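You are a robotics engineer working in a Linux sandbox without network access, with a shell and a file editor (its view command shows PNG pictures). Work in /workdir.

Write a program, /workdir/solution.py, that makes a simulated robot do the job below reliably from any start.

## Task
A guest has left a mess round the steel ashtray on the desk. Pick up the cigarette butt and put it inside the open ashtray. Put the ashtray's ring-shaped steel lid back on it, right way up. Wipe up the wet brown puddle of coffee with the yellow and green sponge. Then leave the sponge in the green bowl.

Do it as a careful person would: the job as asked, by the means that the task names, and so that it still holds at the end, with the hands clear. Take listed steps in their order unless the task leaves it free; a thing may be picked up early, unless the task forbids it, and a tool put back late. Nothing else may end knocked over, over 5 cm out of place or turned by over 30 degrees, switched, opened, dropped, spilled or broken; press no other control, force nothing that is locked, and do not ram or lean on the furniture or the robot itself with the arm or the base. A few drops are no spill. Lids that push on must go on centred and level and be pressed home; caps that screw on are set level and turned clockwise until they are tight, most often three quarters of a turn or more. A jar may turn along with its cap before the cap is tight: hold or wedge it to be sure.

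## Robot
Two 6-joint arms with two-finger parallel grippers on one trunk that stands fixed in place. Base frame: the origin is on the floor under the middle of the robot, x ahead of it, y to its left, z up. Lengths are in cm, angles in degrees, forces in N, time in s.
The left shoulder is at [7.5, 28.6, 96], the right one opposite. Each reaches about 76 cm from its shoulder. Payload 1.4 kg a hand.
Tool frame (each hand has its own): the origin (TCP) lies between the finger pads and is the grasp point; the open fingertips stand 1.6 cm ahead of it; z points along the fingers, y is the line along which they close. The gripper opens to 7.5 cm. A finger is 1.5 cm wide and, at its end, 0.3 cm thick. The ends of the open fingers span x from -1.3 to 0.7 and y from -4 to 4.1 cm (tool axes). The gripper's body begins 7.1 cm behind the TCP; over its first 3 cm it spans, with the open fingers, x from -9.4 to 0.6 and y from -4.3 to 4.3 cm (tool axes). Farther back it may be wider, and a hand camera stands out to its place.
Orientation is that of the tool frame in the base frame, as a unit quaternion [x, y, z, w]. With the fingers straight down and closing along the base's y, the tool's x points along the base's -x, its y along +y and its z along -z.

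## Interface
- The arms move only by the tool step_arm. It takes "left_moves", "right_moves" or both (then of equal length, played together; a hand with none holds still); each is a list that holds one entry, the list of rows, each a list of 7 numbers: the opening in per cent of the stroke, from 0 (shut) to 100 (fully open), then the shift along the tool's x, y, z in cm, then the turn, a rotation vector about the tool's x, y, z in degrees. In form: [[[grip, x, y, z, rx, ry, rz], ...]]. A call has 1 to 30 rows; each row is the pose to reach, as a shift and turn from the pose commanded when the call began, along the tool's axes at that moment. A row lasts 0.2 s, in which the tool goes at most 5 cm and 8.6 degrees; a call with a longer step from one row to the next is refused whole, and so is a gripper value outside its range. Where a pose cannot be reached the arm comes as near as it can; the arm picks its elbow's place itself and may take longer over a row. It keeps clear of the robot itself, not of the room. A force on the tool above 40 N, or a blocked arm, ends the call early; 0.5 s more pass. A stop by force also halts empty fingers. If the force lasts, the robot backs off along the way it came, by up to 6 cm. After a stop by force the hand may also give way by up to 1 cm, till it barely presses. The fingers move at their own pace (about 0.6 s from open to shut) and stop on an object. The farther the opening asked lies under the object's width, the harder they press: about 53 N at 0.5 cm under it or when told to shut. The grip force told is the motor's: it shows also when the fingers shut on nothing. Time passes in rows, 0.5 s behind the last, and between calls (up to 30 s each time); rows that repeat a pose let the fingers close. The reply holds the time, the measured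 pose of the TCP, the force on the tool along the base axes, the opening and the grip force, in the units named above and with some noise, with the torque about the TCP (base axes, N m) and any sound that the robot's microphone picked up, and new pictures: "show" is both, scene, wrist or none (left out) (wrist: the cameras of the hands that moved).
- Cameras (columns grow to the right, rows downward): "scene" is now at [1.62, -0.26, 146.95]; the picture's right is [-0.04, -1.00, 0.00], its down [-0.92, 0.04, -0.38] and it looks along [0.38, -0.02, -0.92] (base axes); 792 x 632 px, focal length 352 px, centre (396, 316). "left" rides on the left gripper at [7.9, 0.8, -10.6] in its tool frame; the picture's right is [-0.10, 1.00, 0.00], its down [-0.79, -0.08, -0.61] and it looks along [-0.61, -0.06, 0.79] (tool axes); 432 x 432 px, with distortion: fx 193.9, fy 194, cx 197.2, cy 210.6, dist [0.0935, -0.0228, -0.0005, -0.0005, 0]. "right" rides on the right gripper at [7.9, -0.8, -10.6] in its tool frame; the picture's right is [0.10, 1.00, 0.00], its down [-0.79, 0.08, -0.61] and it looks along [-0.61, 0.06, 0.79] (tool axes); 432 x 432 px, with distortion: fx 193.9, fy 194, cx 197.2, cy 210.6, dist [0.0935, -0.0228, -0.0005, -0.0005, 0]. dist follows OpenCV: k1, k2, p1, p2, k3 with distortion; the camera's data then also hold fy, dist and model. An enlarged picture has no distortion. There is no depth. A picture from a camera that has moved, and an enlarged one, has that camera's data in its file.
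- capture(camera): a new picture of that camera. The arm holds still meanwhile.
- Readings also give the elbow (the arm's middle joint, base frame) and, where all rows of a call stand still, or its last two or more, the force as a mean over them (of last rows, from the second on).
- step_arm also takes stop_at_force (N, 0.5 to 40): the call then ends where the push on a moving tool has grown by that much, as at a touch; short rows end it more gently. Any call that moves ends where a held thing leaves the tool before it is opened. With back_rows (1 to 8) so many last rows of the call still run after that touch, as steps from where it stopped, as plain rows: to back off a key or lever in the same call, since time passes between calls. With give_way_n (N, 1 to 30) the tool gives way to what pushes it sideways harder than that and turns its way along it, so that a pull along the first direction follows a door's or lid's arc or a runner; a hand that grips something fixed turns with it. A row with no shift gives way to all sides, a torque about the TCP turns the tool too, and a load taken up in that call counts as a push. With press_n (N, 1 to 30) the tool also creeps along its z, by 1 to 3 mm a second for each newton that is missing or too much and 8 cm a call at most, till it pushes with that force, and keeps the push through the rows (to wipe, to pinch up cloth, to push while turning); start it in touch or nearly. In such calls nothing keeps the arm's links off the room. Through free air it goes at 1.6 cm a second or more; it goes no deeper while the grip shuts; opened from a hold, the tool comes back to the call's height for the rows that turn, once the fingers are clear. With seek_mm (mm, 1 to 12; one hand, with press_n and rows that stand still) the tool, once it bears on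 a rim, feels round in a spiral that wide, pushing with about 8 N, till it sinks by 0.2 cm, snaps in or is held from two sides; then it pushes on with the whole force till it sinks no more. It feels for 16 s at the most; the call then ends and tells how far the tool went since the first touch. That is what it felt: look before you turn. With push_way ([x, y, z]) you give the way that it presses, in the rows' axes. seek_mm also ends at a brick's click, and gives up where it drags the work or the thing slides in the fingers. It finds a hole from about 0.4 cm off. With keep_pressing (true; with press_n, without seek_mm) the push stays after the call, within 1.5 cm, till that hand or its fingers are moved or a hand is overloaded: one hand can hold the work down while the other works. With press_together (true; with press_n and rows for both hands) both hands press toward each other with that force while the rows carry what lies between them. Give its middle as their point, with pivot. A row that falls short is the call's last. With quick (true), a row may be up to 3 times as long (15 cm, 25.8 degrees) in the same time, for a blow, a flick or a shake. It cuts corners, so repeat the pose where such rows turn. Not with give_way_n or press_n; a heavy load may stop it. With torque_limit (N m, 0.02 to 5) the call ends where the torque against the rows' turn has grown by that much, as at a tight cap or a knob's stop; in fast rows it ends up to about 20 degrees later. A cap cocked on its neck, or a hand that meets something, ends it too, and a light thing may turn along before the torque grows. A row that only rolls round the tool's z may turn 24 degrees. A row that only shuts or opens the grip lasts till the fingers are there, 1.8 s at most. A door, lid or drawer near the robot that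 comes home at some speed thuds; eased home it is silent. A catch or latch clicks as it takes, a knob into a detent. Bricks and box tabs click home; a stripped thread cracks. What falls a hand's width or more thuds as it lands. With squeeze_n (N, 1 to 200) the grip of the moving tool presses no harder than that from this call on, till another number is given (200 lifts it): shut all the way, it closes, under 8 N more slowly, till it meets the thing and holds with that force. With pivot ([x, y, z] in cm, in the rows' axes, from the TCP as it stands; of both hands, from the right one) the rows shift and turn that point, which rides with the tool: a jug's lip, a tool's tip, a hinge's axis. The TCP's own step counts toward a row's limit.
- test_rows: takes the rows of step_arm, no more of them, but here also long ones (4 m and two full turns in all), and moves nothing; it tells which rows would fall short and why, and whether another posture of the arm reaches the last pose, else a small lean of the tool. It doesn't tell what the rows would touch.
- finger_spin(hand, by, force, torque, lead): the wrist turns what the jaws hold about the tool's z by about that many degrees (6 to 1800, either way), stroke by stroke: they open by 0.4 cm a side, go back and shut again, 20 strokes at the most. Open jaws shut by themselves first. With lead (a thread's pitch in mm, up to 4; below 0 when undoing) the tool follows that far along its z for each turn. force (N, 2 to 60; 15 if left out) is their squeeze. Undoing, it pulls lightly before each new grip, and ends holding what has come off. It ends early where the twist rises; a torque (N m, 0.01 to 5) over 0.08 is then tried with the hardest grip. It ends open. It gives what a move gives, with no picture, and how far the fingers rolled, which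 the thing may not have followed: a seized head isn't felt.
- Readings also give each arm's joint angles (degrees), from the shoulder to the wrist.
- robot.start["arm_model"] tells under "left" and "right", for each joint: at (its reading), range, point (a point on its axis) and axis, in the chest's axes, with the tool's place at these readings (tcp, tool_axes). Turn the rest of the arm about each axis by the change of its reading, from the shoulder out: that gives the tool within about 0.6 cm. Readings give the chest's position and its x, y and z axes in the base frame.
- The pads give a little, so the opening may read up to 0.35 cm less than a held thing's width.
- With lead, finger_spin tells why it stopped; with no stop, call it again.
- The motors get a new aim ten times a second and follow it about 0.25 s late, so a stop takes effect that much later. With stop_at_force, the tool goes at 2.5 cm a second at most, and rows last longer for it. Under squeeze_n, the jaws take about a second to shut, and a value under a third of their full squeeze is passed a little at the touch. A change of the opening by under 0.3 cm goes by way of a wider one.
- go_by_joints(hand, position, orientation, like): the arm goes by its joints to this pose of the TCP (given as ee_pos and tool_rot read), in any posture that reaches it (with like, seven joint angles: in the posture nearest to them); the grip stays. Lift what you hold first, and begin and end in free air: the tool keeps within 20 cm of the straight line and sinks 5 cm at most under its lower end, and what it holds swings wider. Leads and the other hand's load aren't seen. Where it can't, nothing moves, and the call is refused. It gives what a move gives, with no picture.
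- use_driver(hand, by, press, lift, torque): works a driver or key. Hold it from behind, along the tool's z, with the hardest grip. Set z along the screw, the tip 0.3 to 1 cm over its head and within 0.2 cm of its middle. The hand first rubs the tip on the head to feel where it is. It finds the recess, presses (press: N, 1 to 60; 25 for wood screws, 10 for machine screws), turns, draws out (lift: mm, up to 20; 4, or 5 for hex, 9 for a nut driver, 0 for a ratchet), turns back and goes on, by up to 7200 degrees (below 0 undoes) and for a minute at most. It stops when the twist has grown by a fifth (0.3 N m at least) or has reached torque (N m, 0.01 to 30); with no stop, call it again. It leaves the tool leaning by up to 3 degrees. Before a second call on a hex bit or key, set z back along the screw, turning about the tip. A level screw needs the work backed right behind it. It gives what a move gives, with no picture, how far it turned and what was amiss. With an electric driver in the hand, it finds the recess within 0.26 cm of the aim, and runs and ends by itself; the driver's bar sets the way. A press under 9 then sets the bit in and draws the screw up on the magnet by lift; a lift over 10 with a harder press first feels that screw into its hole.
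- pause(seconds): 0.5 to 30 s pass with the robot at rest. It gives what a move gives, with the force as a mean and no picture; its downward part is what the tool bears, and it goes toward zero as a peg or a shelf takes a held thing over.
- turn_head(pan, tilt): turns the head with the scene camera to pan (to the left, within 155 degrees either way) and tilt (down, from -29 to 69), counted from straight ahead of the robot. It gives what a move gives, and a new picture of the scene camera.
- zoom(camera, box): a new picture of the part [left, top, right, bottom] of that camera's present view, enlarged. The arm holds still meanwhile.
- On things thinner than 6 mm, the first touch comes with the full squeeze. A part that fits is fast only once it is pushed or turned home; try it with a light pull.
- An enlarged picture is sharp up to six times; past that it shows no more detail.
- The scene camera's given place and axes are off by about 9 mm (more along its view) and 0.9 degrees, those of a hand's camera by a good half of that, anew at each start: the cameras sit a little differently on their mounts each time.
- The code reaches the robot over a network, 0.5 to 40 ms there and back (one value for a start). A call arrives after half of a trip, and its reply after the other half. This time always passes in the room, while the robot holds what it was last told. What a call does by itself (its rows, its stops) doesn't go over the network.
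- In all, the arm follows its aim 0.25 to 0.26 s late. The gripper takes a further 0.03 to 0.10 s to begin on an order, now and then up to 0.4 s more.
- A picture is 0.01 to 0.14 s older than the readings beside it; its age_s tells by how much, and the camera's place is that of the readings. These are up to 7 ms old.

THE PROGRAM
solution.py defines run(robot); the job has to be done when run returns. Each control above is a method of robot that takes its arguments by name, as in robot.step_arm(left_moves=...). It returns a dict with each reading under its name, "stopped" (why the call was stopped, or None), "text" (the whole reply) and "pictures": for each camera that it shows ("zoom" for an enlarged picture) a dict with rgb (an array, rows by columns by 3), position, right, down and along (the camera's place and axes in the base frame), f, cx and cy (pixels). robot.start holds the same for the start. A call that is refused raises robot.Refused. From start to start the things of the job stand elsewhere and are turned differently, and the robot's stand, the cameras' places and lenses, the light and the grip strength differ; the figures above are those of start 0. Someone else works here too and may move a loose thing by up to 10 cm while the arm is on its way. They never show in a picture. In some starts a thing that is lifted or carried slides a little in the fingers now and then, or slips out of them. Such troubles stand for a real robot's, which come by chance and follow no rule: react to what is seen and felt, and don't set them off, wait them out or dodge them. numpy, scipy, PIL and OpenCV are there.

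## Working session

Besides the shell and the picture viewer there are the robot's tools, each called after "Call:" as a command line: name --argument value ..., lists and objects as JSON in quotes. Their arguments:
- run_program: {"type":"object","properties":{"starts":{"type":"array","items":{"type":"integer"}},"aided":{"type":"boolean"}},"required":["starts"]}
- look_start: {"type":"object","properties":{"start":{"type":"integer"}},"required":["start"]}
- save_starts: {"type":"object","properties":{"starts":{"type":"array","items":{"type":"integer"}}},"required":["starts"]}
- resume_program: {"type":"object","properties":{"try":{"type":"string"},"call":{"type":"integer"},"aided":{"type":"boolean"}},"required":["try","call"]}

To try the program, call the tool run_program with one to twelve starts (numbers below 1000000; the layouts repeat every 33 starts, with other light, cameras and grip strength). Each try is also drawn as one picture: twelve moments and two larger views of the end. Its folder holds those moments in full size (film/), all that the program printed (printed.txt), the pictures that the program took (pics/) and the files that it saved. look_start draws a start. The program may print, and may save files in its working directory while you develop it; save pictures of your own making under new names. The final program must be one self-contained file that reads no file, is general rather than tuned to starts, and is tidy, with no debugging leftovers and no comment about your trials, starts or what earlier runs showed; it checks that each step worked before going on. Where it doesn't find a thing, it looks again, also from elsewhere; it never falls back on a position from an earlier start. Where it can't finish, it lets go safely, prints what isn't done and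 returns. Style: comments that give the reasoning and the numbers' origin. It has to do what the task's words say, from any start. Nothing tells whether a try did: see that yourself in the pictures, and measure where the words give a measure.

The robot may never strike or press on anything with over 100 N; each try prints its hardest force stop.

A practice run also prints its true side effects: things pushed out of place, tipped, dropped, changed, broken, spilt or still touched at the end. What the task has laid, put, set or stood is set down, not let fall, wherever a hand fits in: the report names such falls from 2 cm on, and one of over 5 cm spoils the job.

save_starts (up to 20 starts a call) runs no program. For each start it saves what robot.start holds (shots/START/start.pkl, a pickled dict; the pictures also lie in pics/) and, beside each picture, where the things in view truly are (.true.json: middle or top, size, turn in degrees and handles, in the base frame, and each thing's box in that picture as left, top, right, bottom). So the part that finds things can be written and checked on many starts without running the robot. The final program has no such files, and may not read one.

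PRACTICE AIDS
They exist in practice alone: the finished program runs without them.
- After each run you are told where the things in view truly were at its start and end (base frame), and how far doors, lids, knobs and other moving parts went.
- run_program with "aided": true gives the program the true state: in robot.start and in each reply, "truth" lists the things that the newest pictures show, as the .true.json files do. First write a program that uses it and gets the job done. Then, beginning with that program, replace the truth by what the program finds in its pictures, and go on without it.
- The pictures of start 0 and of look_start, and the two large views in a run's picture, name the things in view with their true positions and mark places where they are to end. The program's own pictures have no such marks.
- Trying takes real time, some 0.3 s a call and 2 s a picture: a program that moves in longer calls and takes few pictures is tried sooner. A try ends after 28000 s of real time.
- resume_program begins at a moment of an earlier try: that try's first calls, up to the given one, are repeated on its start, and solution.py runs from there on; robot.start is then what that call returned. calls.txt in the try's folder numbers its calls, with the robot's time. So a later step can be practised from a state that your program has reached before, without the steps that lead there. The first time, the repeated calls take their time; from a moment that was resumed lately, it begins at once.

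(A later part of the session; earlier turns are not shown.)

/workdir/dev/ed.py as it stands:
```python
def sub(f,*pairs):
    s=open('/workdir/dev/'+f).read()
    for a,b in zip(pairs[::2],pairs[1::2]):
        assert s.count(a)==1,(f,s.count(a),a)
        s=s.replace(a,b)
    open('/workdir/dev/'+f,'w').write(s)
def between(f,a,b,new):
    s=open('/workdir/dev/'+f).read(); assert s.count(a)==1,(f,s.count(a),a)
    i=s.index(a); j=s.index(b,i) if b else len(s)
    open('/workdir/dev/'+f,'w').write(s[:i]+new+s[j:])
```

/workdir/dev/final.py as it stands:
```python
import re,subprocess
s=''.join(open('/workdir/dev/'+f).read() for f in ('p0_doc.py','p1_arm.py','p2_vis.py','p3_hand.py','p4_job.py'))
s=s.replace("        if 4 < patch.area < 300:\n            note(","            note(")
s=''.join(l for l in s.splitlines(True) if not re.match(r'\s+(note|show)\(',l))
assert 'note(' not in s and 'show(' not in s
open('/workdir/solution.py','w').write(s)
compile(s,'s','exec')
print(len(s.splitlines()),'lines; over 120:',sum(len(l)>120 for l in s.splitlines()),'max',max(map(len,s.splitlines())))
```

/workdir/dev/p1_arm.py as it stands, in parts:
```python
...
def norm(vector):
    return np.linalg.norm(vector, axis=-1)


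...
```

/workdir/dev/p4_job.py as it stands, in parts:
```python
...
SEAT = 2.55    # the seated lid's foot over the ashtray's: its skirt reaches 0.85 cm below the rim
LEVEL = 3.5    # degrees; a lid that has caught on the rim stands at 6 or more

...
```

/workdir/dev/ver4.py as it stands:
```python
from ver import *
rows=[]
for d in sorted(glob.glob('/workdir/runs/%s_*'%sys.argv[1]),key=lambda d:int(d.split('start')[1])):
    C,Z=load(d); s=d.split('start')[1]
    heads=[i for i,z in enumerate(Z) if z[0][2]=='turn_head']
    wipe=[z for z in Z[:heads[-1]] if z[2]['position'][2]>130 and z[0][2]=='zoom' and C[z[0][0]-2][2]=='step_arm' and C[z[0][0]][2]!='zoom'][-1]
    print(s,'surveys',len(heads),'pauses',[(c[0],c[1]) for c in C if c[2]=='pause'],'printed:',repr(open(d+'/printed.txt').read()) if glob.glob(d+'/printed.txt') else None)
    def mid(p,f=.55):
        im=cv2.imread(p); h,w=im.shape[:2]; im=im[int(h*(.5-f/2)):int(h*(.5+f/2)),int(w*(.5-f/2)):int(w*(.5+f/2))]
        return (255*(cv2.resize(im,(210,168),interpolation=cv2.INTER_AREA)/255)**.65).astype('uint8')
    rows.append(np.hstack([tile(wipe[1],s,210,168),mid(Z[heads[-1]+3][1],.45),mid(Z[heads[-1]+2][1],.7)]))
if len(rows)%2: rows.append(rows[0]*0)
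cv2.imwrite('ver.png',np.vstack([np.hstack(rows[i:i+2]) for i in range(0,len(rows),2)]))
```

```bash
cd /workdir/dev; python3 - <<'E'
import glob,re,numpy as np
np.set_printoptions(precision=2,suppress=True,linewidth=200)
vec=lambda l:[np.array([float(x) for x in m.replace(',',' ').split()]) for m in re.findall(r'\[([-\d. e,]+)\]',l)]
S=[];C=[];D=[]
for f in glob.glob('../runs/0[34]*/notes.txt'):
    L=open(f).read().splitlines()
    for i,l in enumerate(L):
        if ' fit ' in l and ' lid head' in l and 'true' in l:
            v=vec(l); s=float(l.split(' s ')[1].split()[0]); t=int(l.split()[-1])
            if s>.5 and np.linalg.norm((v[0]-v[3])[:2])<4:
                if v[3][2]==78.3 and t==0: S.append(np.linalg.norm(v[1]))
                elif 78.3<v[3][2]<78.9 and 2<t<8: C.append((t,round(np.linalg.norm(v[1]),1)))
        if ' down ' in l and ' down ' in L[i-1]:
            nxt=next((x for x in L[i:] if 'lid on? [' in x),None)
            if nxt: D.append(np.r_[nxt.endswith(' 0.0'),vec(L[i-1])[0][2],vec(L[i-1])[1][2],vec(l)[0][2],vec(l)[1][2]])
print(len(S),np.percentile(S,[50,90,99,100]),sorted(C)[:25])
D=np.array(D); print(len(D)); print(np.percentile(D[D[:,0]==1],[5,50,90,95,100],axis=0)); print(D[D[:,0]==0])
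E
```

```text
290 [0.97 1.55 2.17 2.4 ] [(5, np.float64(3.8)), (5, np.float64(3.8)), (6, np.float64(5.1)), (6, np.float64(5.2)), (6, np.float64(5.9)), (6, np.float64(6.0)), (6, np.float64(6.1)), (6, np.float64(6.2)), (6, np.float64(6.4)), (6, np.float64(6.6)), (7, np.float64(6.4)), (7, np.float64(6.8)), (7, np.float64(6.9)), (7, np.float64(7.0))]
113
[[ 1.   -0.06  0.95 -0.18  1.87]
 [ 1.    0.09  1.93  0.    3.33]
 [ 1.    0.32  3.06  0.21  5.31]
 [ 1.    0.47  3.66  0.26  6.67]
 [ 1.    1.04  7.39  1.03 10.8 ]]
[[ 0.    0.62  4.79  0.57  7.79]
 [ 0.    0.48  6.37  0.41 10.87]
 [ 0.    1.57  6.81  1.55  7.6 ]
 [ 0.    1.    2.56  1.02  4.38]
 [ 0.   -0.09  1.91 -0.18  3.16]
 [ 0.    0.91  3.87  0.89  5.45]
 [ 0.    0.2   4.89  0.15  8.5 ]]
```

```bash
cd /workdir/dev; python3 - <<'E'
from ed import *
sub('p4_job.py','LEVEL = 3.5    # degrees; a lid that has caught on the rim stands at 6 or more','LEVEL = 3.0    # degrees; with that skirt caught on the rim it stands at 5 or more, and the head errs by about 1')
E
python3 final.py; cd ..; python3 -m pyflakes solution.py 2>&1 | head; awk 'length>120' solution.py; grep -n -i "trial\|start [0-9]\|earlier run\|debug\|truth\|open(" solution.py; grep -n "#" solution.py | sed 's/^\([0-9]*\):.*# /\1 # /' | cut -c1-130
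```

```text
1547 lines; over 120: 0 max 120
python3.13: No module named pyflakes
71 # ---------------------------------------------------------------- the arms
73 # the gripper's full opening
74 # Link lengths, read from robot.start["arm_model"] with the joints set square.
77 # Joint friction leaves each joint behind its command by at least about this (degrees).
79 # Joint errors under these move the fingers by less than 0.5 mm and are left alone.
138 # a straighter arm misreads its forces, so it falls short instead
174 # a row's limits
190 # A soft thing that gives way is taken for lost; the rest of the path is still good.
192 # the robot now counts from as much of that row as it could do
251 # ---------------------------------------------------------------- the things' shapes
252 # Measured in enlarged pictures: (radius, height above the foot) in cm.
301 # the lid, after it has fallen on its top
353 # ---------------------------------------------------------------- pictures
462 # Steps are scaled so that each moves the outline by about the blur, whichever way it goes.
497 # a straight-line fit to how it rests on the rim
525 # Colours as (log red/green, log green/blue) against the desk: the butt's filter (0.35, 0.7) and as
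526 # bright as the desk, coffee (0.5, 0.8) and half as bright, the sponge's green (-0.6, 0.4) and yellow
527 # (0.1, 0.8), the bowl (-0.2, 0.05). The limits below lie about halfway between them.
537 # in the coffee, it stands out by being brighter
551 # The filter is 2 cm of the 3.2, so the middle lies a little towards the white end.
583 # where it sees a thing, less where the head's camera does
608 # A wide search may end on a reflection, so it is made twice.
613 # The underside has fewer edges and so fits more easily: it must win by a margin.
633 # from so far off, the lid looks much the same either way up
637 # how far along its view it truly lies from its given place
655 # In the tool's frame, with y counted outward from the pad: the point of a finger that shows as
656 # its tip to the hand's camera, and bodies that enclose the finger's point and its root.
670 # the hand shadows what it looks at
671 # its slanting view of the room has many a curve that a tipped ring would fit
680 # by opening and side
704 # over four times the mount's usual error; the finger comes from below
712 # A dark thing behind the finger joins its shape, but does not end in so narrow a peak.
716 # The last 0.5 cm of a finger cover 0.2 to 0.3 square cm; more or less is something behind it.
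727 # two fix its place, a third checks them
738 # A tip is seen to about 0.002 rad; the mount is off by about 0.5 cm and 0.5 degrees.
747 # ---------------------------------------------------------------- a hand at work
749 # a standard desk's height; each hand corrects it for itself by sight and touch
750 # The camera's housing and bracket round its given place, in the tool's frame.
752 # midway between the fingers' lowest corners
770 # the held thing, in the tool's frame
771 # the opening with which the fingers went round it
772 # a shift of the camera's that has been seen only once
773 # poses at which it missed or lost a thing
838 # in easy reach
844 # about half the hand's width
863 # else the pressing fingers would drop onto the desk as they open
903 # The shift changes by up to 2 cm across the desk. More means that the thing has been moved,
904 # unless it comes out the same after the head has looked anew.
936 # ---------------------------------------------------------------- the desk
938 # The part of the desk that the arms reach, in steps of about a pixel of the head's picture.
940 # the seated lid's foot over the ashtray's: its skirt reaches 0.85 cm below the rim
941 # degrees; with that skirt caught on the rim it stands at 5 or more, and the head errs by about 1
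950 # by shape, as the newest survey found them
951 # from the surveys before it: the hands must also keep clear of what is hidden now
952 # points of the puddle as it was before any wiping
953 # whether the hands have done nothing since the last survey
981 # an arm that waits over the desk may be in the way
999 # most of a shift is the head camera's error, which the hands share
1016 # An ashtray's outline also fits the lid, so the lid is found first and its place then ruled out.
1025 # The things' known sizes tell how far off the desk is, and so where the camera sits along its view.
1028 # the bowl keeps its tilt, as it may stand on a cloth's edge
1034 # it shows through the opening
1044 # it may have slipped on its way there
1054 # other things score up to 0.45
1066 # Tipped away from the ashtray by over 15 degrees, it reaches the desk; else it has caught on the rim.
1098 # Shadows and grain vary the clean desk's tint by up to 0.03.
1102 # ---------------------------------------------------------------- the steps
1104 # Poses are chosen by cost. Each term is scaled so that 1 weighs like passing a thing at only 1 cm.
1105 # the cost of a grasp after which the thing must be put down for the other hand
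1131 # whether another go would do more harm than good
1162 # a finger would come down in or on another thing
1179 # The butt is too small to tell its distance, but the touch has told the desk's height.
1186 # a light pinch; it is 0.8 cm thick
1202 # Fingers that bear on the floor, or open as far as the rim, would take the light ashtray along.
1211 # the radius midway across the ring, which is 3.1 cm wide
1212 # ample for its weight; the ring tapers, so a harder grip flings it farther if it slips
1213 # the gap over the rim while centring: thrice the error of its measured height
1214 # whether a hand has just seen it lie on its top
1215 # whether a hand that saw it right way up has set it on the ashtray
1226 # Beside the low edge of a leaning lid, the desk stops the outer finger short of the skirt.
1241 # the side of a leaning lid has no support, and sinks when pinched
1267 # the skirt is 0.9 cm high
1279 # Headings of 30 degrees in the lid's plane keep both wrists within their ranges.
1332 # it has hidden the ashtray, which therefore needs a fresh look first
1344 # This look and the earlier one at the lid tell the height equally well.
1352 # the lid has about 0.3 cm of play on the rim
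1358 # presses it home with a few newtons
1365 # the fingertips' height over the sponge's underside, so that they stay off the desk
1366 # pitching the hand up lets it reach farther
1403 # squeezed so far, it holds with 8 N
1421 # in a tight place, a stroke may have room on one side only
1439 # the sponge's outermost centimetre takes up little
1452 # the soft arm then presses with about 4 N
1456 # Drag leaves the sponge behind its command, and pressing pushes it outward,
1457 # so each stroke makes up for what the last one missed.
1468 # the first round leaves a film too faint to rely on seeing
1469 # While coffee is left the margin shrinks, so that at last a thing at its edge is brushed a little aside.
1474 # a point or two of the grid are grain
1477 # more would only shove that thing out of its place
1506 # The sponge's corners slide down the wall. Deeper than this, the opened fingers would meet the rim.
1531 # the way a thing is held may be what is wrong
1542 # the lid is checked once more, as the sponge has worked next to it
```

```bash
cd /workdir; python3 - <<'E'
import ast,builtins,collections,re
s=open('solution.py').read(); t=ast.parse(s)
defs=set(dir(builtins)); loads=collections.Counter()
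for n in ast.walk(t):
    if isinstance(n,ast.Name): (loads.update([n.id]) if isinstance(n.ctx,ast.Load) else defs.add(n.id))
    elif isinstance(n,(ast.FunctionDef,ast.ClassDef)): defs.add(n.name)
    elif isinstance(n,ast.arg): defs.add(n.arg)
    elif isinstance(n,ast.alias): defs.add(n.asname or n.name)
    elif isinstance(n,ast.ExceptHandler) and n.name: defs.add(n.name)
    elif isinstance(n,ast.Attribute) and isinstance(n.ctx,ast.Load): loads['.'+n.attr]+=1
print('undefined',[k for k in loads if k[0]!='.' and k not in defs])
print('unused',[k for k in defs-set(dir(builtins)) if not loads[k] and not loads['.'+k]])
E
cp solution.py dev/final_v4.py; md5sum solution.py
```

```text
undefined []
unused ['_', '__getitem__']
962ebf8acdc8a35bf42fe51fac163cf2  solution.py
```

Call:
run_program --starts '[234,235,236,237,238,239,240,241,242,243,244,245]'

```text
start 234: the program ran to its end; ended at 303 s after 207 calls; force stops 0; side effects: none; picture: runs/049_start234/film.png
truly, at the start (base frame, cm): cigarette butt middle [49.0, -21.8, 75.4], turned -25.0 degrees; corner ashtray middle [66.5, -21.1, 76.7], turned 169.0 degrees; corner ashtray lid middle [41.5, -13.0, 75.7], turned -178.0 degrees; sponge middle [39.2, 14.7, 76.6]; slop bowl middle [51.6, 14.2, 78.5], turned -90.0 degrees; middle desk drawer middle [53.0, -11.5, 63.8], slid to 0.0 (shut 0.0, open 29.0)
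truly, at the end (base frame, cm): cigarette butt middle [67.7, -20.4, 75.8], turned 5.0 degrees; corner ashtray middle [66.5, -21.1, 76.7], turned 169.0 degrees; corner ashtray lid middle [66.6, -21.0, 78.3], turned 157.0 degrees; sponge middle [51.7, 14.2, 80.8]; slop bowl middle [51.6, 14.2, 78.5], turned -91.0 degrees
truly, parts that move: middle desk drawer slides from 0 (shut) to 290 (open) mm: 0 at the start, 0 to 0 on the way, 0 at the end; right desk drawer slides from 0 (shut) to 290 (open) mm: 0 at the start, 0 to 0 on the way, 0 at the end; left desk drawer slides from 0 (shut) to 290 (open) mm: 0 at the start, 0 to 0 on the way, 0 at the end

start 235: the program ran to its end; ended at 310 s after 225 calls; force stops 0; side effects: none; picture: runs/049_start235/film.png
truly, at the start (base frame, cm): cigarette butt middle [50.3, -5.5, 75.4], turned 47.0 degrees; corner ashtray middle [59.8, -0.3, 76.7], turned -29.0 degrees; corner ashtray lid middle [37.2, 8.3, 75.7], turned 172.0 degrees; sponge middle [40.2, 34.1, 76.6]; slop bowl middle [58.2, 24.5, 78.5], turned -27.0 degrees; yellow flask middle [3.7, -50.7, 82.8], turned 180.0 degrees; right desk drawer middle [48.4, -31.2, 64.1], slid to 0.0 (shut 0.0, open 29.0); middle desk drawer middle [48.0, 8.5, 63.8], slid to 0.0 (shut 0.0, open 29.0)
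truly, at the end (base frame, cm): cigarette butt middle [58.0, 6.5, 75.8], turned 32.0 degrees; corner ashtray middle [58.1, 6.0, 76.7], turned -28.0 degrees; corner ashtray lid middle [58.2, 6.0, 78.3], turned -179.0 degrees; sponge middle [58.2, 24.5, 80.4]; slop bowl middle [58.2, 24.5, 78.5], turned -27.0 degrees; yellow flask middle [3.7, -50.7, 82.8], turned 180.0 degrees; crumpled tissue middle [1.4, -58.4, 73.9], its own corners [[-0.3, -54.6, 76.3], [3.9, -54.4, 73.8], [4.9, -60.7, 75.7], [1.1, -61.8, 77.2]], 55% lying open; talc bottle middle [-2.4, -60.9, 78.3], turned -130.0 degrees; right desk drawer middle [48.4, -31.2, 64.1], slid to 0.0 (shut 0.0, open 29.0)
truly, parts that move: right desk drawer slides from 0 (shut) to 290 (open) mm: 0 at the start, 0 to 0 on the way, 0 at the end; middle desk drawer slides from 0 (shut) to 290 (open) mm: 0 at the start, 0 to 0 on the way, 0 at the end; socket switch turns from -7 (shut) to 7 (open) degrees: -7 at the start, -7 to -7 on the way, -7 at the end; left desk drawer slides from 0 (shut) to 290 (open) mm: 0 at the start, 0 to 0 on the way, 0 at the end; surface cleaner bottle trigger turns from 0 (shut) to 20 (open) degrees: -0 at the start, -0 to -0 on the way, -0 at the end; kettle switch turns from 0 (shut) to 14 (open) degrees: 0 at the start, 0 to 0 on the way, 0 at the end

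start 236: the program ran to its end; ended at 296 s after 206 calls; force stops 0; side effects: none; picture: runs/049_start236/film.png
truly, at the start (base frame, cm): cigarette butt middle [49.9, -18.4, 75.4], turned 62.0 degrees; corner ashtray middle [59.8, -12.3, 76.7], turned -96.0 degrees; corner ashtray lid middle [41.3, -4.0, 75.7], turned -169.0 degrees; sponge middle [40.2, 24.0, 76.6]; slop bowl middle [69.8, 13.4, 78.5], turned 156.0 degrees; yellow flask middle [8.7, -60.7, 82.8], turned -180.0 degrees; crumpled tissue middle [6.4, -68.4, 73.9], its own corners [[4.7, -64.6, 76.3], [8.9, -64.4, 73.8], [9.9, -70.7, 75.7], [6.1, -71.8, 77.2]], 55% lying open; talc bottle middle [2.6, -70.9, 78.3], turned -130.0 degrees
truly, at the end (base frame, cm): cigarette butt middle [55.6, -20.9, 75.8], turned 9.0 degrees; corner ashtray middle [55.7, -21.0, 76.7], turned -92.0 degrees; corner ashtray lid middle [55.8, -21.0, 78.3], turned 163.0 degrees; sponge middle [69.7, 13.4, 81.0]; slop bowl middle [69.7, 13.4, 78.5], turned 158.0 degrees; yellow flask middle [8.7, -60.7, 82.8], turned -180.0 degrees
truly, parts that move: right desk drawer slides from 0 (shut) to 290 (open) mm: 0 at the start, 0 to 0 on the way, 0 at the end; middle desk drawer slides from 0 (shut) to 290 (open) mm: 0 at the start, 0 to 0 on the way, 0 at the end; left desk drawer slides from 0 (shut) to 290 (open) mm: 0 at the start, 0 to 0 on the way, 0 at the end; kettle switch turns from 0 (shut) to 14 (open) degrees: 0 at the start, 0 to 0 on the way, 0 at the end; surface cleaner bottle trigger turns from 0 (shut) to 20 (open) degrees: -0 at the start, -0 to -0 on the way, -0 at the end

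start 237: the program ran to its end; ended at 279 s after 192 calls; force stops 0; side effects: none; picture: runs/049_start237/film.png
truly, at the start (base frame, cm): cigarette butt middle [42.1, -31.1, 75.4], turned -57.0 degrees; corner ashtray middle [52.1, -19.7, 76.7], turned -25.0 degrees; corner ashtray lid middle [35.2, -5.5, 75.7], turned -54.0 degrees; sponge middle [35.9, 8.7, 76.6]; slop bowl middle [43.2, 30.9, 78.5], turned 161.0 degrees; flask cap middle [3.7, -55.7, 92.6], turned 180.0 degrees; yellow flask middle [3.7, -55.7, 82.8], turned 180.0 degrees; lid middle [-2.4, -65.9, 84.0], turned -130.0 degrees; crumpled tissue middle [1.4, -63.4, 73.9], its own corners [[-0.3, -59.6, 76.3], [3.9, -59.4, 73.8], [4.9, -65.7, 75.7], [1.1, -66.8, 77.2]], 55% lying open; talc bottle middle [-2.4, -65.9, 78.3], turned -130.0 degrees; black case lid middle [-3.8, -70.9, 80.8], turned to -0.0 degrees (shut 0.0, open 120.0); middle desk drawer middle [48.0, 3.5, 63.8], slid to 0.0 (shut 0.0, open 29.0); black flip-top case middle [-3.8, -70.9, 75.7], turned 180.0 degrees
truly, at the end (base frame, cm): cigarette butt middle [53.3, -19.9, 75.8], turned 10.0 degrees; corner ashtray middle [52.2, -19.7, 76.7], turned -25.0 degrees; corner ashtray lid middle [52.3, -19.7, 78.3], turned -82.0 degrees; sponge middle [43.2, 31.0, 80.3]; slop bowl middle [43.2, 30.9, 78.5], turned 161.0 degrees; yellow flask middle [3.7, -55.7, 82.8], turned 180.0 degrees; crumpled tissue middle [1.4, -63.4, 73.9], its own corners [[-0.3, -59.6, 76.3], [3.9, -59.4, 73.8], [4.9, -65.7, 75.7], [1.1, -66.8, 77.2]], 55% lying open; right desk drawer middle [48.4, -36.2, 64.1], slid to 0.0 (shut 0.0, open 29.0); talc bottle middle [-2.4, -65.9, 78.3], turned -130.0 degrees
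truly, parts that move: black case lid turns from 0 (shut) to 120 (open) degrees: -0 at the start, -0 to -0 on the way, -0 at the end; middle desk drawer slides from 0 (shut) to 290 (open) mm: 0 at the start, 0 to 0 on the way, 0 at the end; right desk drawer slides from 0 (shut) to 290 (open) mm: 0 at the start, 0 to 0 on the way, 0 at the end; socket switch turns from -7 (shut) to 7 (open) degrees: -7 at the start, -7 to -7 on the way, -7 at the end; left desk drawer slides from 0 (shut) to 290 (open) mm: 0 at the start, 0 to 0 on the way, 0 at the end; kettle switch turns from 0 (shut) to 14 (open) degrees: 0 at the start, 0 to 0 on the way, 0 at the end

start 238: the program ran to its end; ended at 272 s after 187 calls; force stops 0; side effects: none; picture: runs/049_start238/film.png
truly, at the start (base frame, cm): cigarette butt middle [36.6, -20.9, 75.4], turned 44.0 degrees; corner ashtray middle [57.9, -12.2, 76.7], turned -115.0 degrees; corner ashtray lid middle [41.5, -1.7, 75.7], turned 101.0 degrees; sponge middle [39.5, 29.0, 76.6]; slop bowl middle [67.5, 31.5, 78.9], turned -106.0 degrees; middle desk drawer middle [53.0, 8.5, 63.8], slid to 0.0 (shut 0.0, open 29.0)
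truly, at the end (base frame, cm): cigarette butt middle [58.5, -12.4, 75.8], turned 14.0 degrees; corner ashtray middle [57.9, -12.2, 76.7], turned -115.0 degrees; corner ashtray lid middle [58.0, -12.2, 78.3], turned 83.0 degrees; sponge middle [67.6, 31.6, 81.1]; slop bowl middle [67.6, 31.5, 78.9], turned -106.0 degrees; flask cap middle [8.7, -50.7, 92.6], turned 180.0 degrees; yellow flask middle [8.7, -50.7, 82.8], turned 180.0 degrees; talc bottle middle [2.6, -60.9, 78.3], turned -130.0 degrees
truly, parts that move: middle desk drawer slides from 0 (shut) to 290 (open) mm: 0 at the start, 0 to 0 on the way, 0 at the end; right desk drawer slides from 0 (shut) to 290 (open) mm: 0 at the start, 0 to 0 on the way, 0 at the end; socket switch turns from -7 (shut) to 7 (open) degrees: -7 at the start, -7 to -7 on the way, -7 at the end; left desk drawer slides from 0 (shut) to 290 (open) mm: 0 at the start, 0 to 0 on the way, 0 at the end; surface cleaner bottle trigger turns from 0 (shut) to 20 (open) degrees: -0 at the start, -0 to -0 on the way, -0 at the end

start 239: the program ran to its end; ended at 298 s after 200 calls; force stops 0; side effects: none; picture: runs/049_start239/film.png
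truly, at the start (base frame, cm): cigarette butt middle [46.8, -26.3, 75.4], turned 38.0 degrees; corner ashtray middle [57.6, -17.1, 76.7], turned 93.0 degrees; corner ashtray lid middle [40.9, -10.0, 75.7], turned 173.0 degrees; sponge middle [39.9, 16.8, 76.6]; slop bowl middle [57.5, 24.0, 78.5], turned -123.0 degrees; yellow flask middle [8.7, -60.7, 82.8], turned 180.0 degrees
truly, at the end (base frame, cm): cigarette butt middle [58.0, -16.6, 75.8], turned 13.0 degrees; corner ashtray middle [57.6, -17.1, 76.7], turned 93.0 degrees; corner ashtray lid middle [57.7, -17.1, 78.3], turned 149.0 degrees; sponge middle [57.5, 24.0, 80.5]; slop bowl middle [57.5, 24.0, 78.5], turned -123.0 degrees; yellow flask middle [8.7, -60.7, 82.8], turned 180.0 degrees
truly, parts that move: right desk drawer slides from 0 (shut) to 290 (open) mm: 0 at the start, 0 to 0 on the way, 0 at the end; middle desk drawer slides from 0 (shut) to 290 (open) mm: 0 at the start, 0 to 0 on the way, 0 at the end; left desk drawer slides from 0 (shut) to 290 (open) mm: 0 at the start, 0 to 0 on the way, 0 at the end; kettle switch turns from 0 (shut) to 14 (open) degrees: 0 at the start, 0 to 0 on the way, 0 at the end

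start 240: the program ran to its end; ended at 285 s after 194 calls; force stops 0; side effects: none; picture: runs/049_start240/film.png
truly, at the start (base frame, cm): cigarette butt middle [40.6, -28.0, 75.4], turned -125.0 degrees; corner ashtray middle [62.8, -12.3, 76.7], turned 91.0 degrees; corner ashtray lid middle [44.2, 4.9, 75.7], turned -32.0 degrees; sponge middle [41.8, 26.8, 76.6]; slop bowl middle [67.7, 28.3, 78.7], turned 100.0 degrees; flask cap middle [13.7, -55.7, 92.6], turned 180.0 degrees; yellow flask middle [13.7, -55.7, 82.8], turned 180.0 degrees; black flip-top case middle [6.2, -70.9, 75.7], turned 180.0 degrees
truly, at the end (base frame, cm): cigarette butt middle [63.0, -12.0, 75.8], turned -162.0 degrees; corner ashtray middle [63.2, -12.2, 76.7], turned 91.0 degrees; corner ashtray lid middle [63.3, -12.2, 78.3], turned -54.0 degrees; sponge middle [67.6, 28.4, 81.3]; slop bowl middle [67.7, 28.4, 78.7], turned 100.0 degrees; yellow flask middle [13.7, -55.7, 82.8], turned 180.0 degrees
truly, parts that move: right desk drawer slides from 0 (shut) to 290 (open) mm: 0 at the start, 0 to 0 on the way, 0 at the end; middle desk drawer slides from 0 (shut) to 290 (open) mm: 0 at the start, 0 to 0 on the way, 0 at the end; left desk drawer slides from 0 (shut) to 290 (open) mm: 0 at the start, 0 to 0 on the way, 0 at the end; surface cleaner bottle trigger turns from 0 (shut) to 20 (open) degrees: -0 at the start, -0 to -0 on the way, -0 at the end; kettle switch turns from 0 (shut) to 14 (open) degrees: 0 at the start, 0 to 0 on the way, 0 at the end

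start 241: the program ran to its end; ended at 326 s after 226 calls; force stops 0; side effects: none; picture: runs/049_start241/film.png
truly, at the start (base frame, cm): cigarette butt middle [53.4, -20.6, 75.4], turned -20.0 degrees; corner ashtray middle [55.3, -11.7, 76.7], turned -32.0 degrees; corner ashtray lid middle [33.5, 1.1, 75.7], turned 101.0 degrees; sponge middle [49.9, 17.4, 76.6]; slop bowl middle [65.9, 21.8, 78.7], turned -114.0 degrees; flask cap middle [3.7, -55.7, 92.6], turned 180.0 degrees; yellow flask middle [3.7, -55.7, 82.8], turned 180.0 degrees; crumpled tissue middle [1.4, -63.4, 73.9], its own corners [[-0.3, -59.6, 76.3], [3.9, -59.4, 73.8], [4.9, -65.7, 75.7], [1.1, -66.8, 77.2]], 55% lying open; talc bottle middle [-2.4, -65.9, 78.3], turned -130.0 degrees; middle desk drawer middle [48.0, 3.5, 63.8], slid to 0.0 (shut 0.0, open 29.0); right desk drawer middle [48.4, -36.2, 64.1], slid to 0.0 (shut 0.0, open 29.0)
truly, at the end (base frame, cm): cigarette butt middle [61.3, -12.0, 75.8], turned 17.0 degrees; corner ashtray middle [60.9, -12.5, 76.7], turned -27.0 degrees; corner ashtray lid middle [61.0, -12.5, 78.3], turned 108.0 degrees; sponge middle [65.9, 21.6, 80.9]; slop bowl middle [65.9, 21.8, 78.7], turned -114.0 degrees; yellow flask middle [3.7, -55.7, 82.8], turned 180.0 degrees; right desk drawer middle [48.4, -36.2, 64.1], slid to 0.0 (shut 0.0, open 29.0); talc bottle middle [-2.4, -65.9, 78.3], turned -130.0 degrees
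truly, parts that move: middle desk drawer slides from 0 (shut) to 290 (open) mm: 0 at the start, 0 to 0 on the way, 0 at the end; right desk drawer slides from 0 (shut) to 290 (open) mm: 0 at the start, 0 to 0 on the way, 0 at the end; socket switch turns from -7 (shut) to 7 (open) degrees: -7 at the start, -7 to -7 on the way, -7 at the end; left desk drawer slides from 0 (shut) to 290 (open) mm: 0 at the start, 0 to 0 on the way, 0 at the end; kettle switch turns from 0 (shut) to 14 (open) degrees: 0 at the start, 0 to 0 on the way, 0 at the end; surface cleaner bottle trigger turns from 0 (shut) to 20 (open) degrees: -0 at the start, -0 to -0 on the way, -0 at the end

start 242: the program ran to its end; ended at 283 s after 191 calls; force stops 0; side effects: none; picture: runs/049_start242/film.png
truly, at the start (base frame, cm): cigarette butt middle [40.8, -18.2, 75.4], turned -110.0 degrees; corner ashtray middle [52.9, -11.6, 76.7], turned -120.0 degrees; corner ashtray lid middle [39.6, 11.2, 75.7], turned -117.0 degrees; sponge middle [42.1, 32.7, 76.6]; slop bowl middle [67.3, 28.5, 78.7], turned 158.0 degrees; middle desk drawer middle [53.0, 8.5, 63.8], slid to 0.0 (shut 0.0, open 29.0)
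truly, at the end (base frame, cm): cigarette butt middle [52.3, -11.6, 75.8], turned -163.0 degrees; corner ashtray middle [52.9, -11.6, 76.7], turned -120.0 degrees; corner ashtray lid middle [53.0, -11.7, 78.3], turned -147.0 degrees; sponge middle [67.3, 28.4, 81.0]; slop bowl middle [67.3, 28.5, 78.7], turned 158.0 degrees; flask cap middle [8.7, -50.7, 92.6], turned 180.0 degrees; yellow flask middle [8.7, -50.7, 82.8], turned 180.0 degrees; talc bottle middle [2.6, -60.9, 78.3], turned -130.0 degrees; black case lid middle [1.2, -65.9, 80.8], turned to -0.0 degrees (shut 0.0, open 120.0); black flip-top case middle [1.2, -65.9, 75.7], turned 180.0 degrees
truly, parts that move: middle desk drawer slides from 0 (shut) to 290 (open) mm: 0 at the start, 0 to 0 on the way, 0 at the end; black case lid turns from 0 (shut) to 120 (open) degrees: -0 at the start, -0 to -0 on the way, -0 at the end; right desk drawer slides from 0 (shut) to 290 (open) mm: 0 at the start, 0 to 0 on the way, 0 at the end; socket switch turns from -7 (shut) to 7 (open) degrees: -7 at the start, -7 to -7 on the way, -7 at the end; left desk drawer slides from 0 (shut) to 290 (open) mm: 0 at the start, 0 to 0 on the way, 0 at the end; surface cleaner bottle trigger turns from 0 (shut) to 20 (open) degrees: -0 at the start, -0 to -0 on the way, -0 at the end

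start 243: the program ran to its end; ended at 320 s after 224 calls; force stops 0; side effects: none; picture: runs/049_start243/film.png
truly, at the start (base frame, cm): cigarette butt middle [39.3, -37.2, 75.4], turned 6.0 degrees; corner ashtray middle [59.3, -16.1, 76.7], turned 110.0 degrees; corner ashtray lid middle [40.4, -7.1, 75.7], turned 44.0 degrees; sponge middle [37.4, 19.7, 76.6]; slop bowl middle [55.4, 25.3, 78.5], turned -41.0 degrees
truly, at the end (base frame, cm): cigarette butt middle [60.2, -15.9, 75.8], turned 15.0 degrees; corner ashtray middle [59.5, -16.1, 76.7], turned 109.0 degrees; corner ashtray lid middle [59.6, -16.1, 78.3], turned 33.0 degrees; sponge middle [55.4, 25.4, 80.3]; slop bowl middle [55.4, 25.3, 78.5], turned -41.0 degrees; yellow flask middle [8.7, -60.7, 82.8], turned 180.0 degrees
truly, parts that move: right desk drawer slides from 0 (shut) to 290 (open) mm: 0 at the start, 0 to 0 on the way, 0 at the end; middle desk drawer slides from 0 (shut) to 290 (open) mm: 0 at the start, 0 to 0 on the way, 0 at the end; left desk drawer slides from 0 (shut) to 290 (open) mm: 0 at the start, 0 to 0 on the way, 0 at the end; kettle switch turns from 0 (shut) to 14 (open) degrees: 0 at the start, 0 to 0 on the way, 0 at the end

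start 244: the program ran to its end; ended at 278 s after 191 calls; force stops 0; side effects: none; picture: runs/049_start244/film.png
truly, at the start (base frame, cm): cigarette butt middle [48.7, -24.6, 75.4], turned 30.0 degrees; corner ashtray middle [60.3, -5.8, 76.7], turned 138.0 degrees; corner ashtray lid middle [34.7, -1.6, 75.7], turned -165.0 degrees; sponge middle [41.6, 27.1, 76.6]; slop bowl middle [57.4, 31.2, 78.7], turned 169.0 degrees; middle desk drawer middle [48.0, 3.5, 63.8], slid to 0.0 (shut 0.0, open 29.0)
truly, at the end (base frame, cm): cigarette butt middle [60.3, -5.0, 75.8], turned 22.0 degrees; corner ashtray middle [60.2, -5.9, 76.7], turned 138.0 degrees; corner ashtray lid middle [60.2, -5.9, 78.3], turned 167.0 degrees; sponge middle [57.3, 31.1, 80.6]; slop bowl middle [57.4, 31.1, 78.7], turned 169.0 degrees; yellow flask middle [3.7, -55.7, 82.8], turned 180.0 degrees; crumpled tissue middle [1.4, -63.4, 73.9], its own corners [[-0.3, -59.6, 76.3], [3.9, -59.4, 73.8], [4.9, -65.7, 75.7], [1.1, -66.8, 77.2]], 55% lying open; right desk drawer middle [48.4, -36.2, 64.1], slid to 0.0 (shut 0.0, open 29.0); talc bottle middle [-2.4, -65.9, 78.3], turned -130.0 degrees
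truly, parts that move: middle desk drawer slides from 0 (shut) to 290 (open) mm: 0 at the start, 0 to 0 on the way, 0 at the end; right desk drawer slides from 0 (shut) to 290 (open) mm: 0 at the start, 0 to 0 on the way, 0 at the end; socket switch turns from -7 (shut) to 7 (open) degrees: -7 at the start, -7 to -7 on the way, -7 at the end; left desk drawer slides from 0 (shut) to 290 (open) mm: 0 at the start, 0 to 0 on the way, 0 at the end; kettle switch turns from 0 (shut) to 14 (open) degrees: 0 at the start, 0 to 0 on the way, 0 at the end; surface cleaner bottle trigger turns from 0 (shut) to 20 (open) degrees: -0 at the start, -0 to -0 on the way, -0 at the end

start 245: the program ran to its end; ended at 276 s after 184 calls; force stops 0; side effects: none; picture: runs/049_start245/film.png
truly, at the start (base frame, cm): cigarette butt middle [44.9, -19.0, 75.4], turned -91.0 degrees; corner ashtray middle [57.5, -11.0, 76.7], turned 99.0 degrees; corner ashtray lid middle [41.3, -6.0, 75.7], turned 167.0 degrees; sponge middle [39.6, 18.6, 76.6]; slop bowl middle [60.9, 23.6, 78.7], turned 9.0 degrees; middle desk drawer middle [48.0, 3.5, 63.8], slid to 0.0 (shut 0.0, open 29.0)
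truly, at the end (base frame, cm): cigarette butt middle [57.0, -11.2, 75.8], turned -167.0 degrees; corner ashtray middle [57.6, -11.1, 76.7], turned 99.0 degrees; corner ashtray lid middle [57.7, -11.1, 78.3], turned 156.0 degrees; sponge middle [60.8, 23.5, 80.8]; slop bowl middle [60.9, 23.6, 78.7], turned 9.0 degrees; yellow flask middle [3.7, -55.7, 82.8], turned 180.0 degrees; right desk drawer middle [48.4, -36.2, 64.1], slid to 0.0 (shut 0.0, open 29.0)
truly, parts that move: middle desk drawer slides from 0 (shut) to 290 (open) mm: 0 at the start, 0 to 0 on the way, 0 at the end; right desk drawer slides from 0 (shut) to 290 (open) mm: 0 at the start, 0 to 0 on the way, 0 at the end; socket switch turns from -7 (shut) to 7 (open) degrees: -7 at the start, -7 to -7 on the way, -7 at the end; left desk drawer slides from 0 (shut) to 290 (open) mm: 0 at the start, 0 to 0 on the way, 0 at the end; kettle switch turns from 0 (shut) to 14 (open) degrees: 0 at the start, 0 to 0 on the way, 0 at the end; surface cleaner bottle trigger turns from 0 (shut) to 20 (open) degrees: -0 at the start, -0 to -0 on the way, -0 at the end
```

```bash
cd /workdir/dev; python3 ver4.py 049 | cut -c1-200
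```

```text
234 surveys 6 pauses [(102, 131.8)] printed: ''
235 surveys 6 pauses [(62, 69.3)] printed: ''
236 surveys 6 pauses [(26, 24.0)] printed: ''
237 surveys 5 pauses [] printed: ''
238 surveys 5 pauses [] printed: ''
239 surveys 5 pauses [] printed: ''
240 surveys 5 pauses [] printed: ''
241 surveys 7 pauses [(40, 42.1), (85, 106.7)] printed: ''
242 surveys 5 pauses [] printed: ''
243 surveys 7 pauses [(24, 21.8), (77, 93.0)] printed: ''
244 surveys 5 pauses [] printed: ''
245 surveys 5 pauses [] printed: ''
```

View /workdir/dev/ver.png

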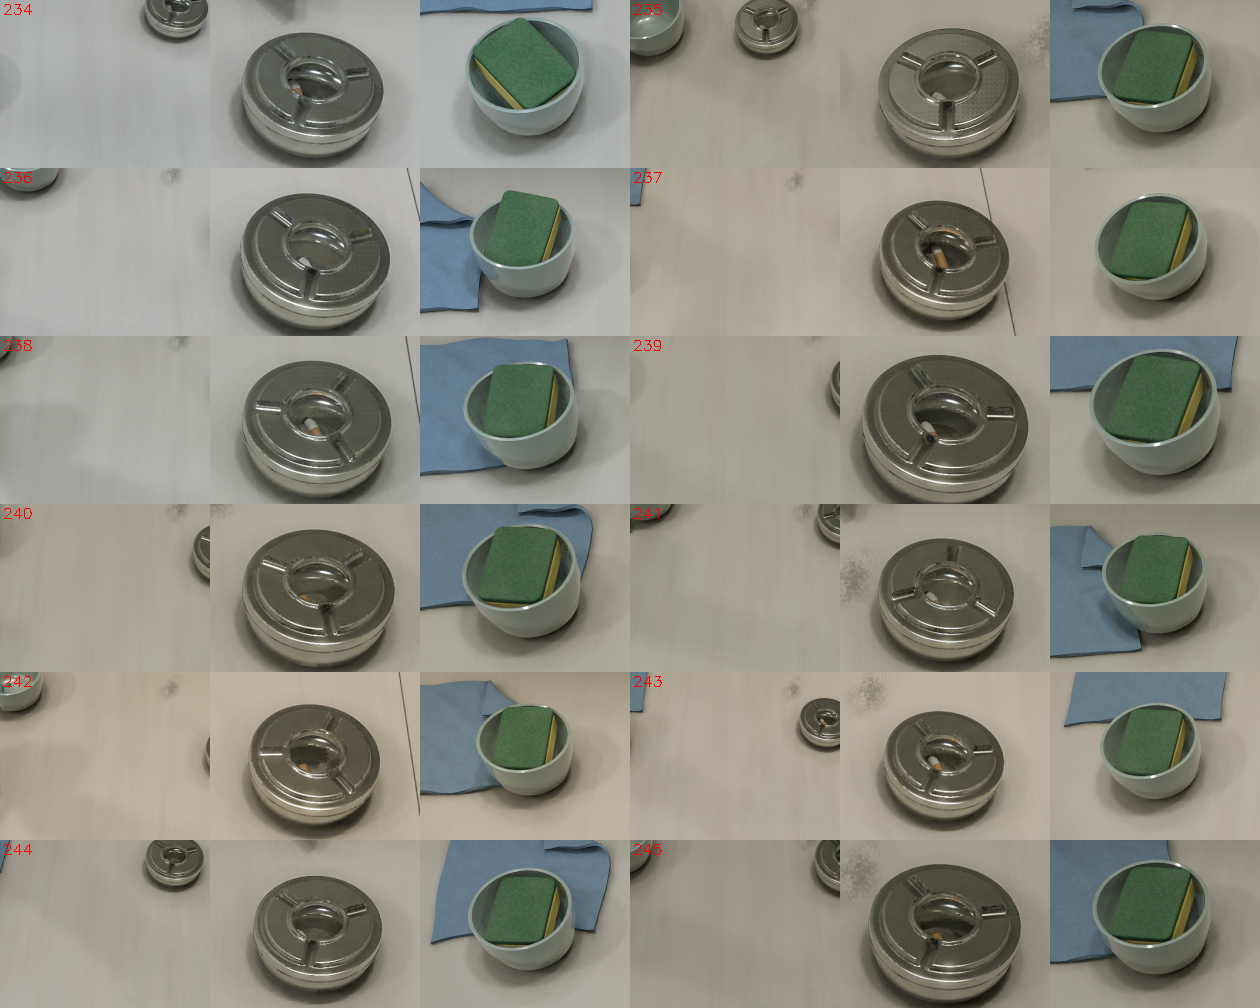

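```bash
cd /workdir; md5sum solution.py dev/final_v4.py; ls; ls dev | head -100; cat ver5.py 2>/dev/null || cat dev/ver5.py
```

```text
962ebf8acdc8a35bf42fe51fac163cf2  solution.py
962ebf8acdc8a35bf42fe51fac163cf2  dev/final_v4.py
__pycache__
dev
pics
runs
shots
solution.py
start0
a.png
b.png
b1.pkl
b10.py
b11.py
b12.py
b13.py
b14.pkl
b14.py
b15.pkl
b15.py
b16.py
b17.py
b18.py
b2.pkl
b4.py
b5.py
b6.py
b7.py
b8.py
b9.py
base.py
bench.py
bench2.py
bench3.py
build.sh
calb.py
calb2.py
calset.pkl
calset.py
calv.py
cmd.py_
e1.py
e2.py
e3.py
e4.py
e5.py
e6.py
e7.py
e8.py
ed.py
films.py
final.py
final_v1.py
final_v2.py
final_v3.py
final_v4.py
fit0.py
fit1.py
g.sh
hov.py
ik.py
kin0.py
lay.py
lean_v.py
lib.py
lids.py
log.py
m0.png
m12.png
m18.png
m6.png
mk_flip.py
mk_res.py
mont.py
moves.py
off.py
offs.py
old1
old2
old3
old4
old5
old6
old7
oor.py
oor2.py
oor3.py
p0_doc.py
p1_arm.py
p2_vis.py
p3_hand.py
p4_job.py
prof.py
res.py
seq.py
slips.py
slips2.py
slips3.pkl
slips3.py
slips4.py
summ.py
t1.py
t2.py
t3.py
t4.py
t5.py
tilts.py
tips.py
tr.py
from ver import *
rows=[]
for d in sorted(glob.glob('/workdir/runs/%s_*'%sys.argv[1]),key=lambda d:int(d.split('start')[1])):
    C,Z=load(d); s=d.split('start')[1]
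    for c in C:
        if c[2]!='pause' or (len(sys.argv)>2 and s not in sys.argv[2:]): continue
        H=[z for z in Z if z[0][2]=='turn_head']
        a=[z for z in H if z[0][0]<c[0]][-1]; b=([z for z in H if z[0][0]>c[0]] or H[-1:])[0]; l=[z for z in Z if z[0][0]<c[0]][-1]
        print(s,c,[x[2][:4] for x in C[c[0]-8:c[0]]],'last pic call',l[0][0])
        def crop(p): return (255*(cv2.resize(cv2.imread(p)[210:450,200:600],(450,270))/255)**.65).astype('uint8')
        rows.append(np.hstack([crop(a[1]),tile(l[1],f'{s} call {c[0]}',270,270),crop(b[1])]))
cv2.imwrite('a.png',np.vstack(rows[:5]))
```

```bash
cd /workdir/dev; python3 ver5.py 049 234 235 236 241; cp a.png a049a.png; python3 ver5.py 049 243; cp a.png a049b.png; ls ../runs | tail -15
```

```text
234 (102, 131.8, 'pause') ['zoom', 'zoom', 'zoom', 'zoom', 'step', 'step', 'zoom', 'paus'] last pic call 101
235 (62, 69.3, 'pause') ['step', 'step', 'zoom', 'step', 'step', 'step', 'zoom', 'paus'] last pic call 61
236 (26, 24.0, 'pause') ['zoom', 'step', 'zoom', 'step', 'zoom', 'step', 'zoom', 'paus'] last pic call 25
241 (40, 42.1, 'pause') ['step', 'step', 'zoom', 'step', 'step', 'step', 'zoom', 'paus'] last pic call 39
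241 (85, 106.7, 'pause') ['step', 'step', 'step', 'step', 'zoom', 'step', 'step', 'paus'] last pic call 82
243 (24, 21.8, 'pause') ['step', 'step', 'zoom', 'step', 'zoom', 'step', 'zoom', 'paus'] last pic call 23
243 (77, 93.0, 'pause') ['zoom', 'zoom', 'step', 'zoom', 'step', 'zoom', 'zoom', 'paus'] last pic call 76
048_start231
048_start232
048_start233
049_start234
049_start235
049_start236
049_start237
049_start238
049_start239
049_start240
049_start241
049_start242
049_start243
049_start244
049_start245
```

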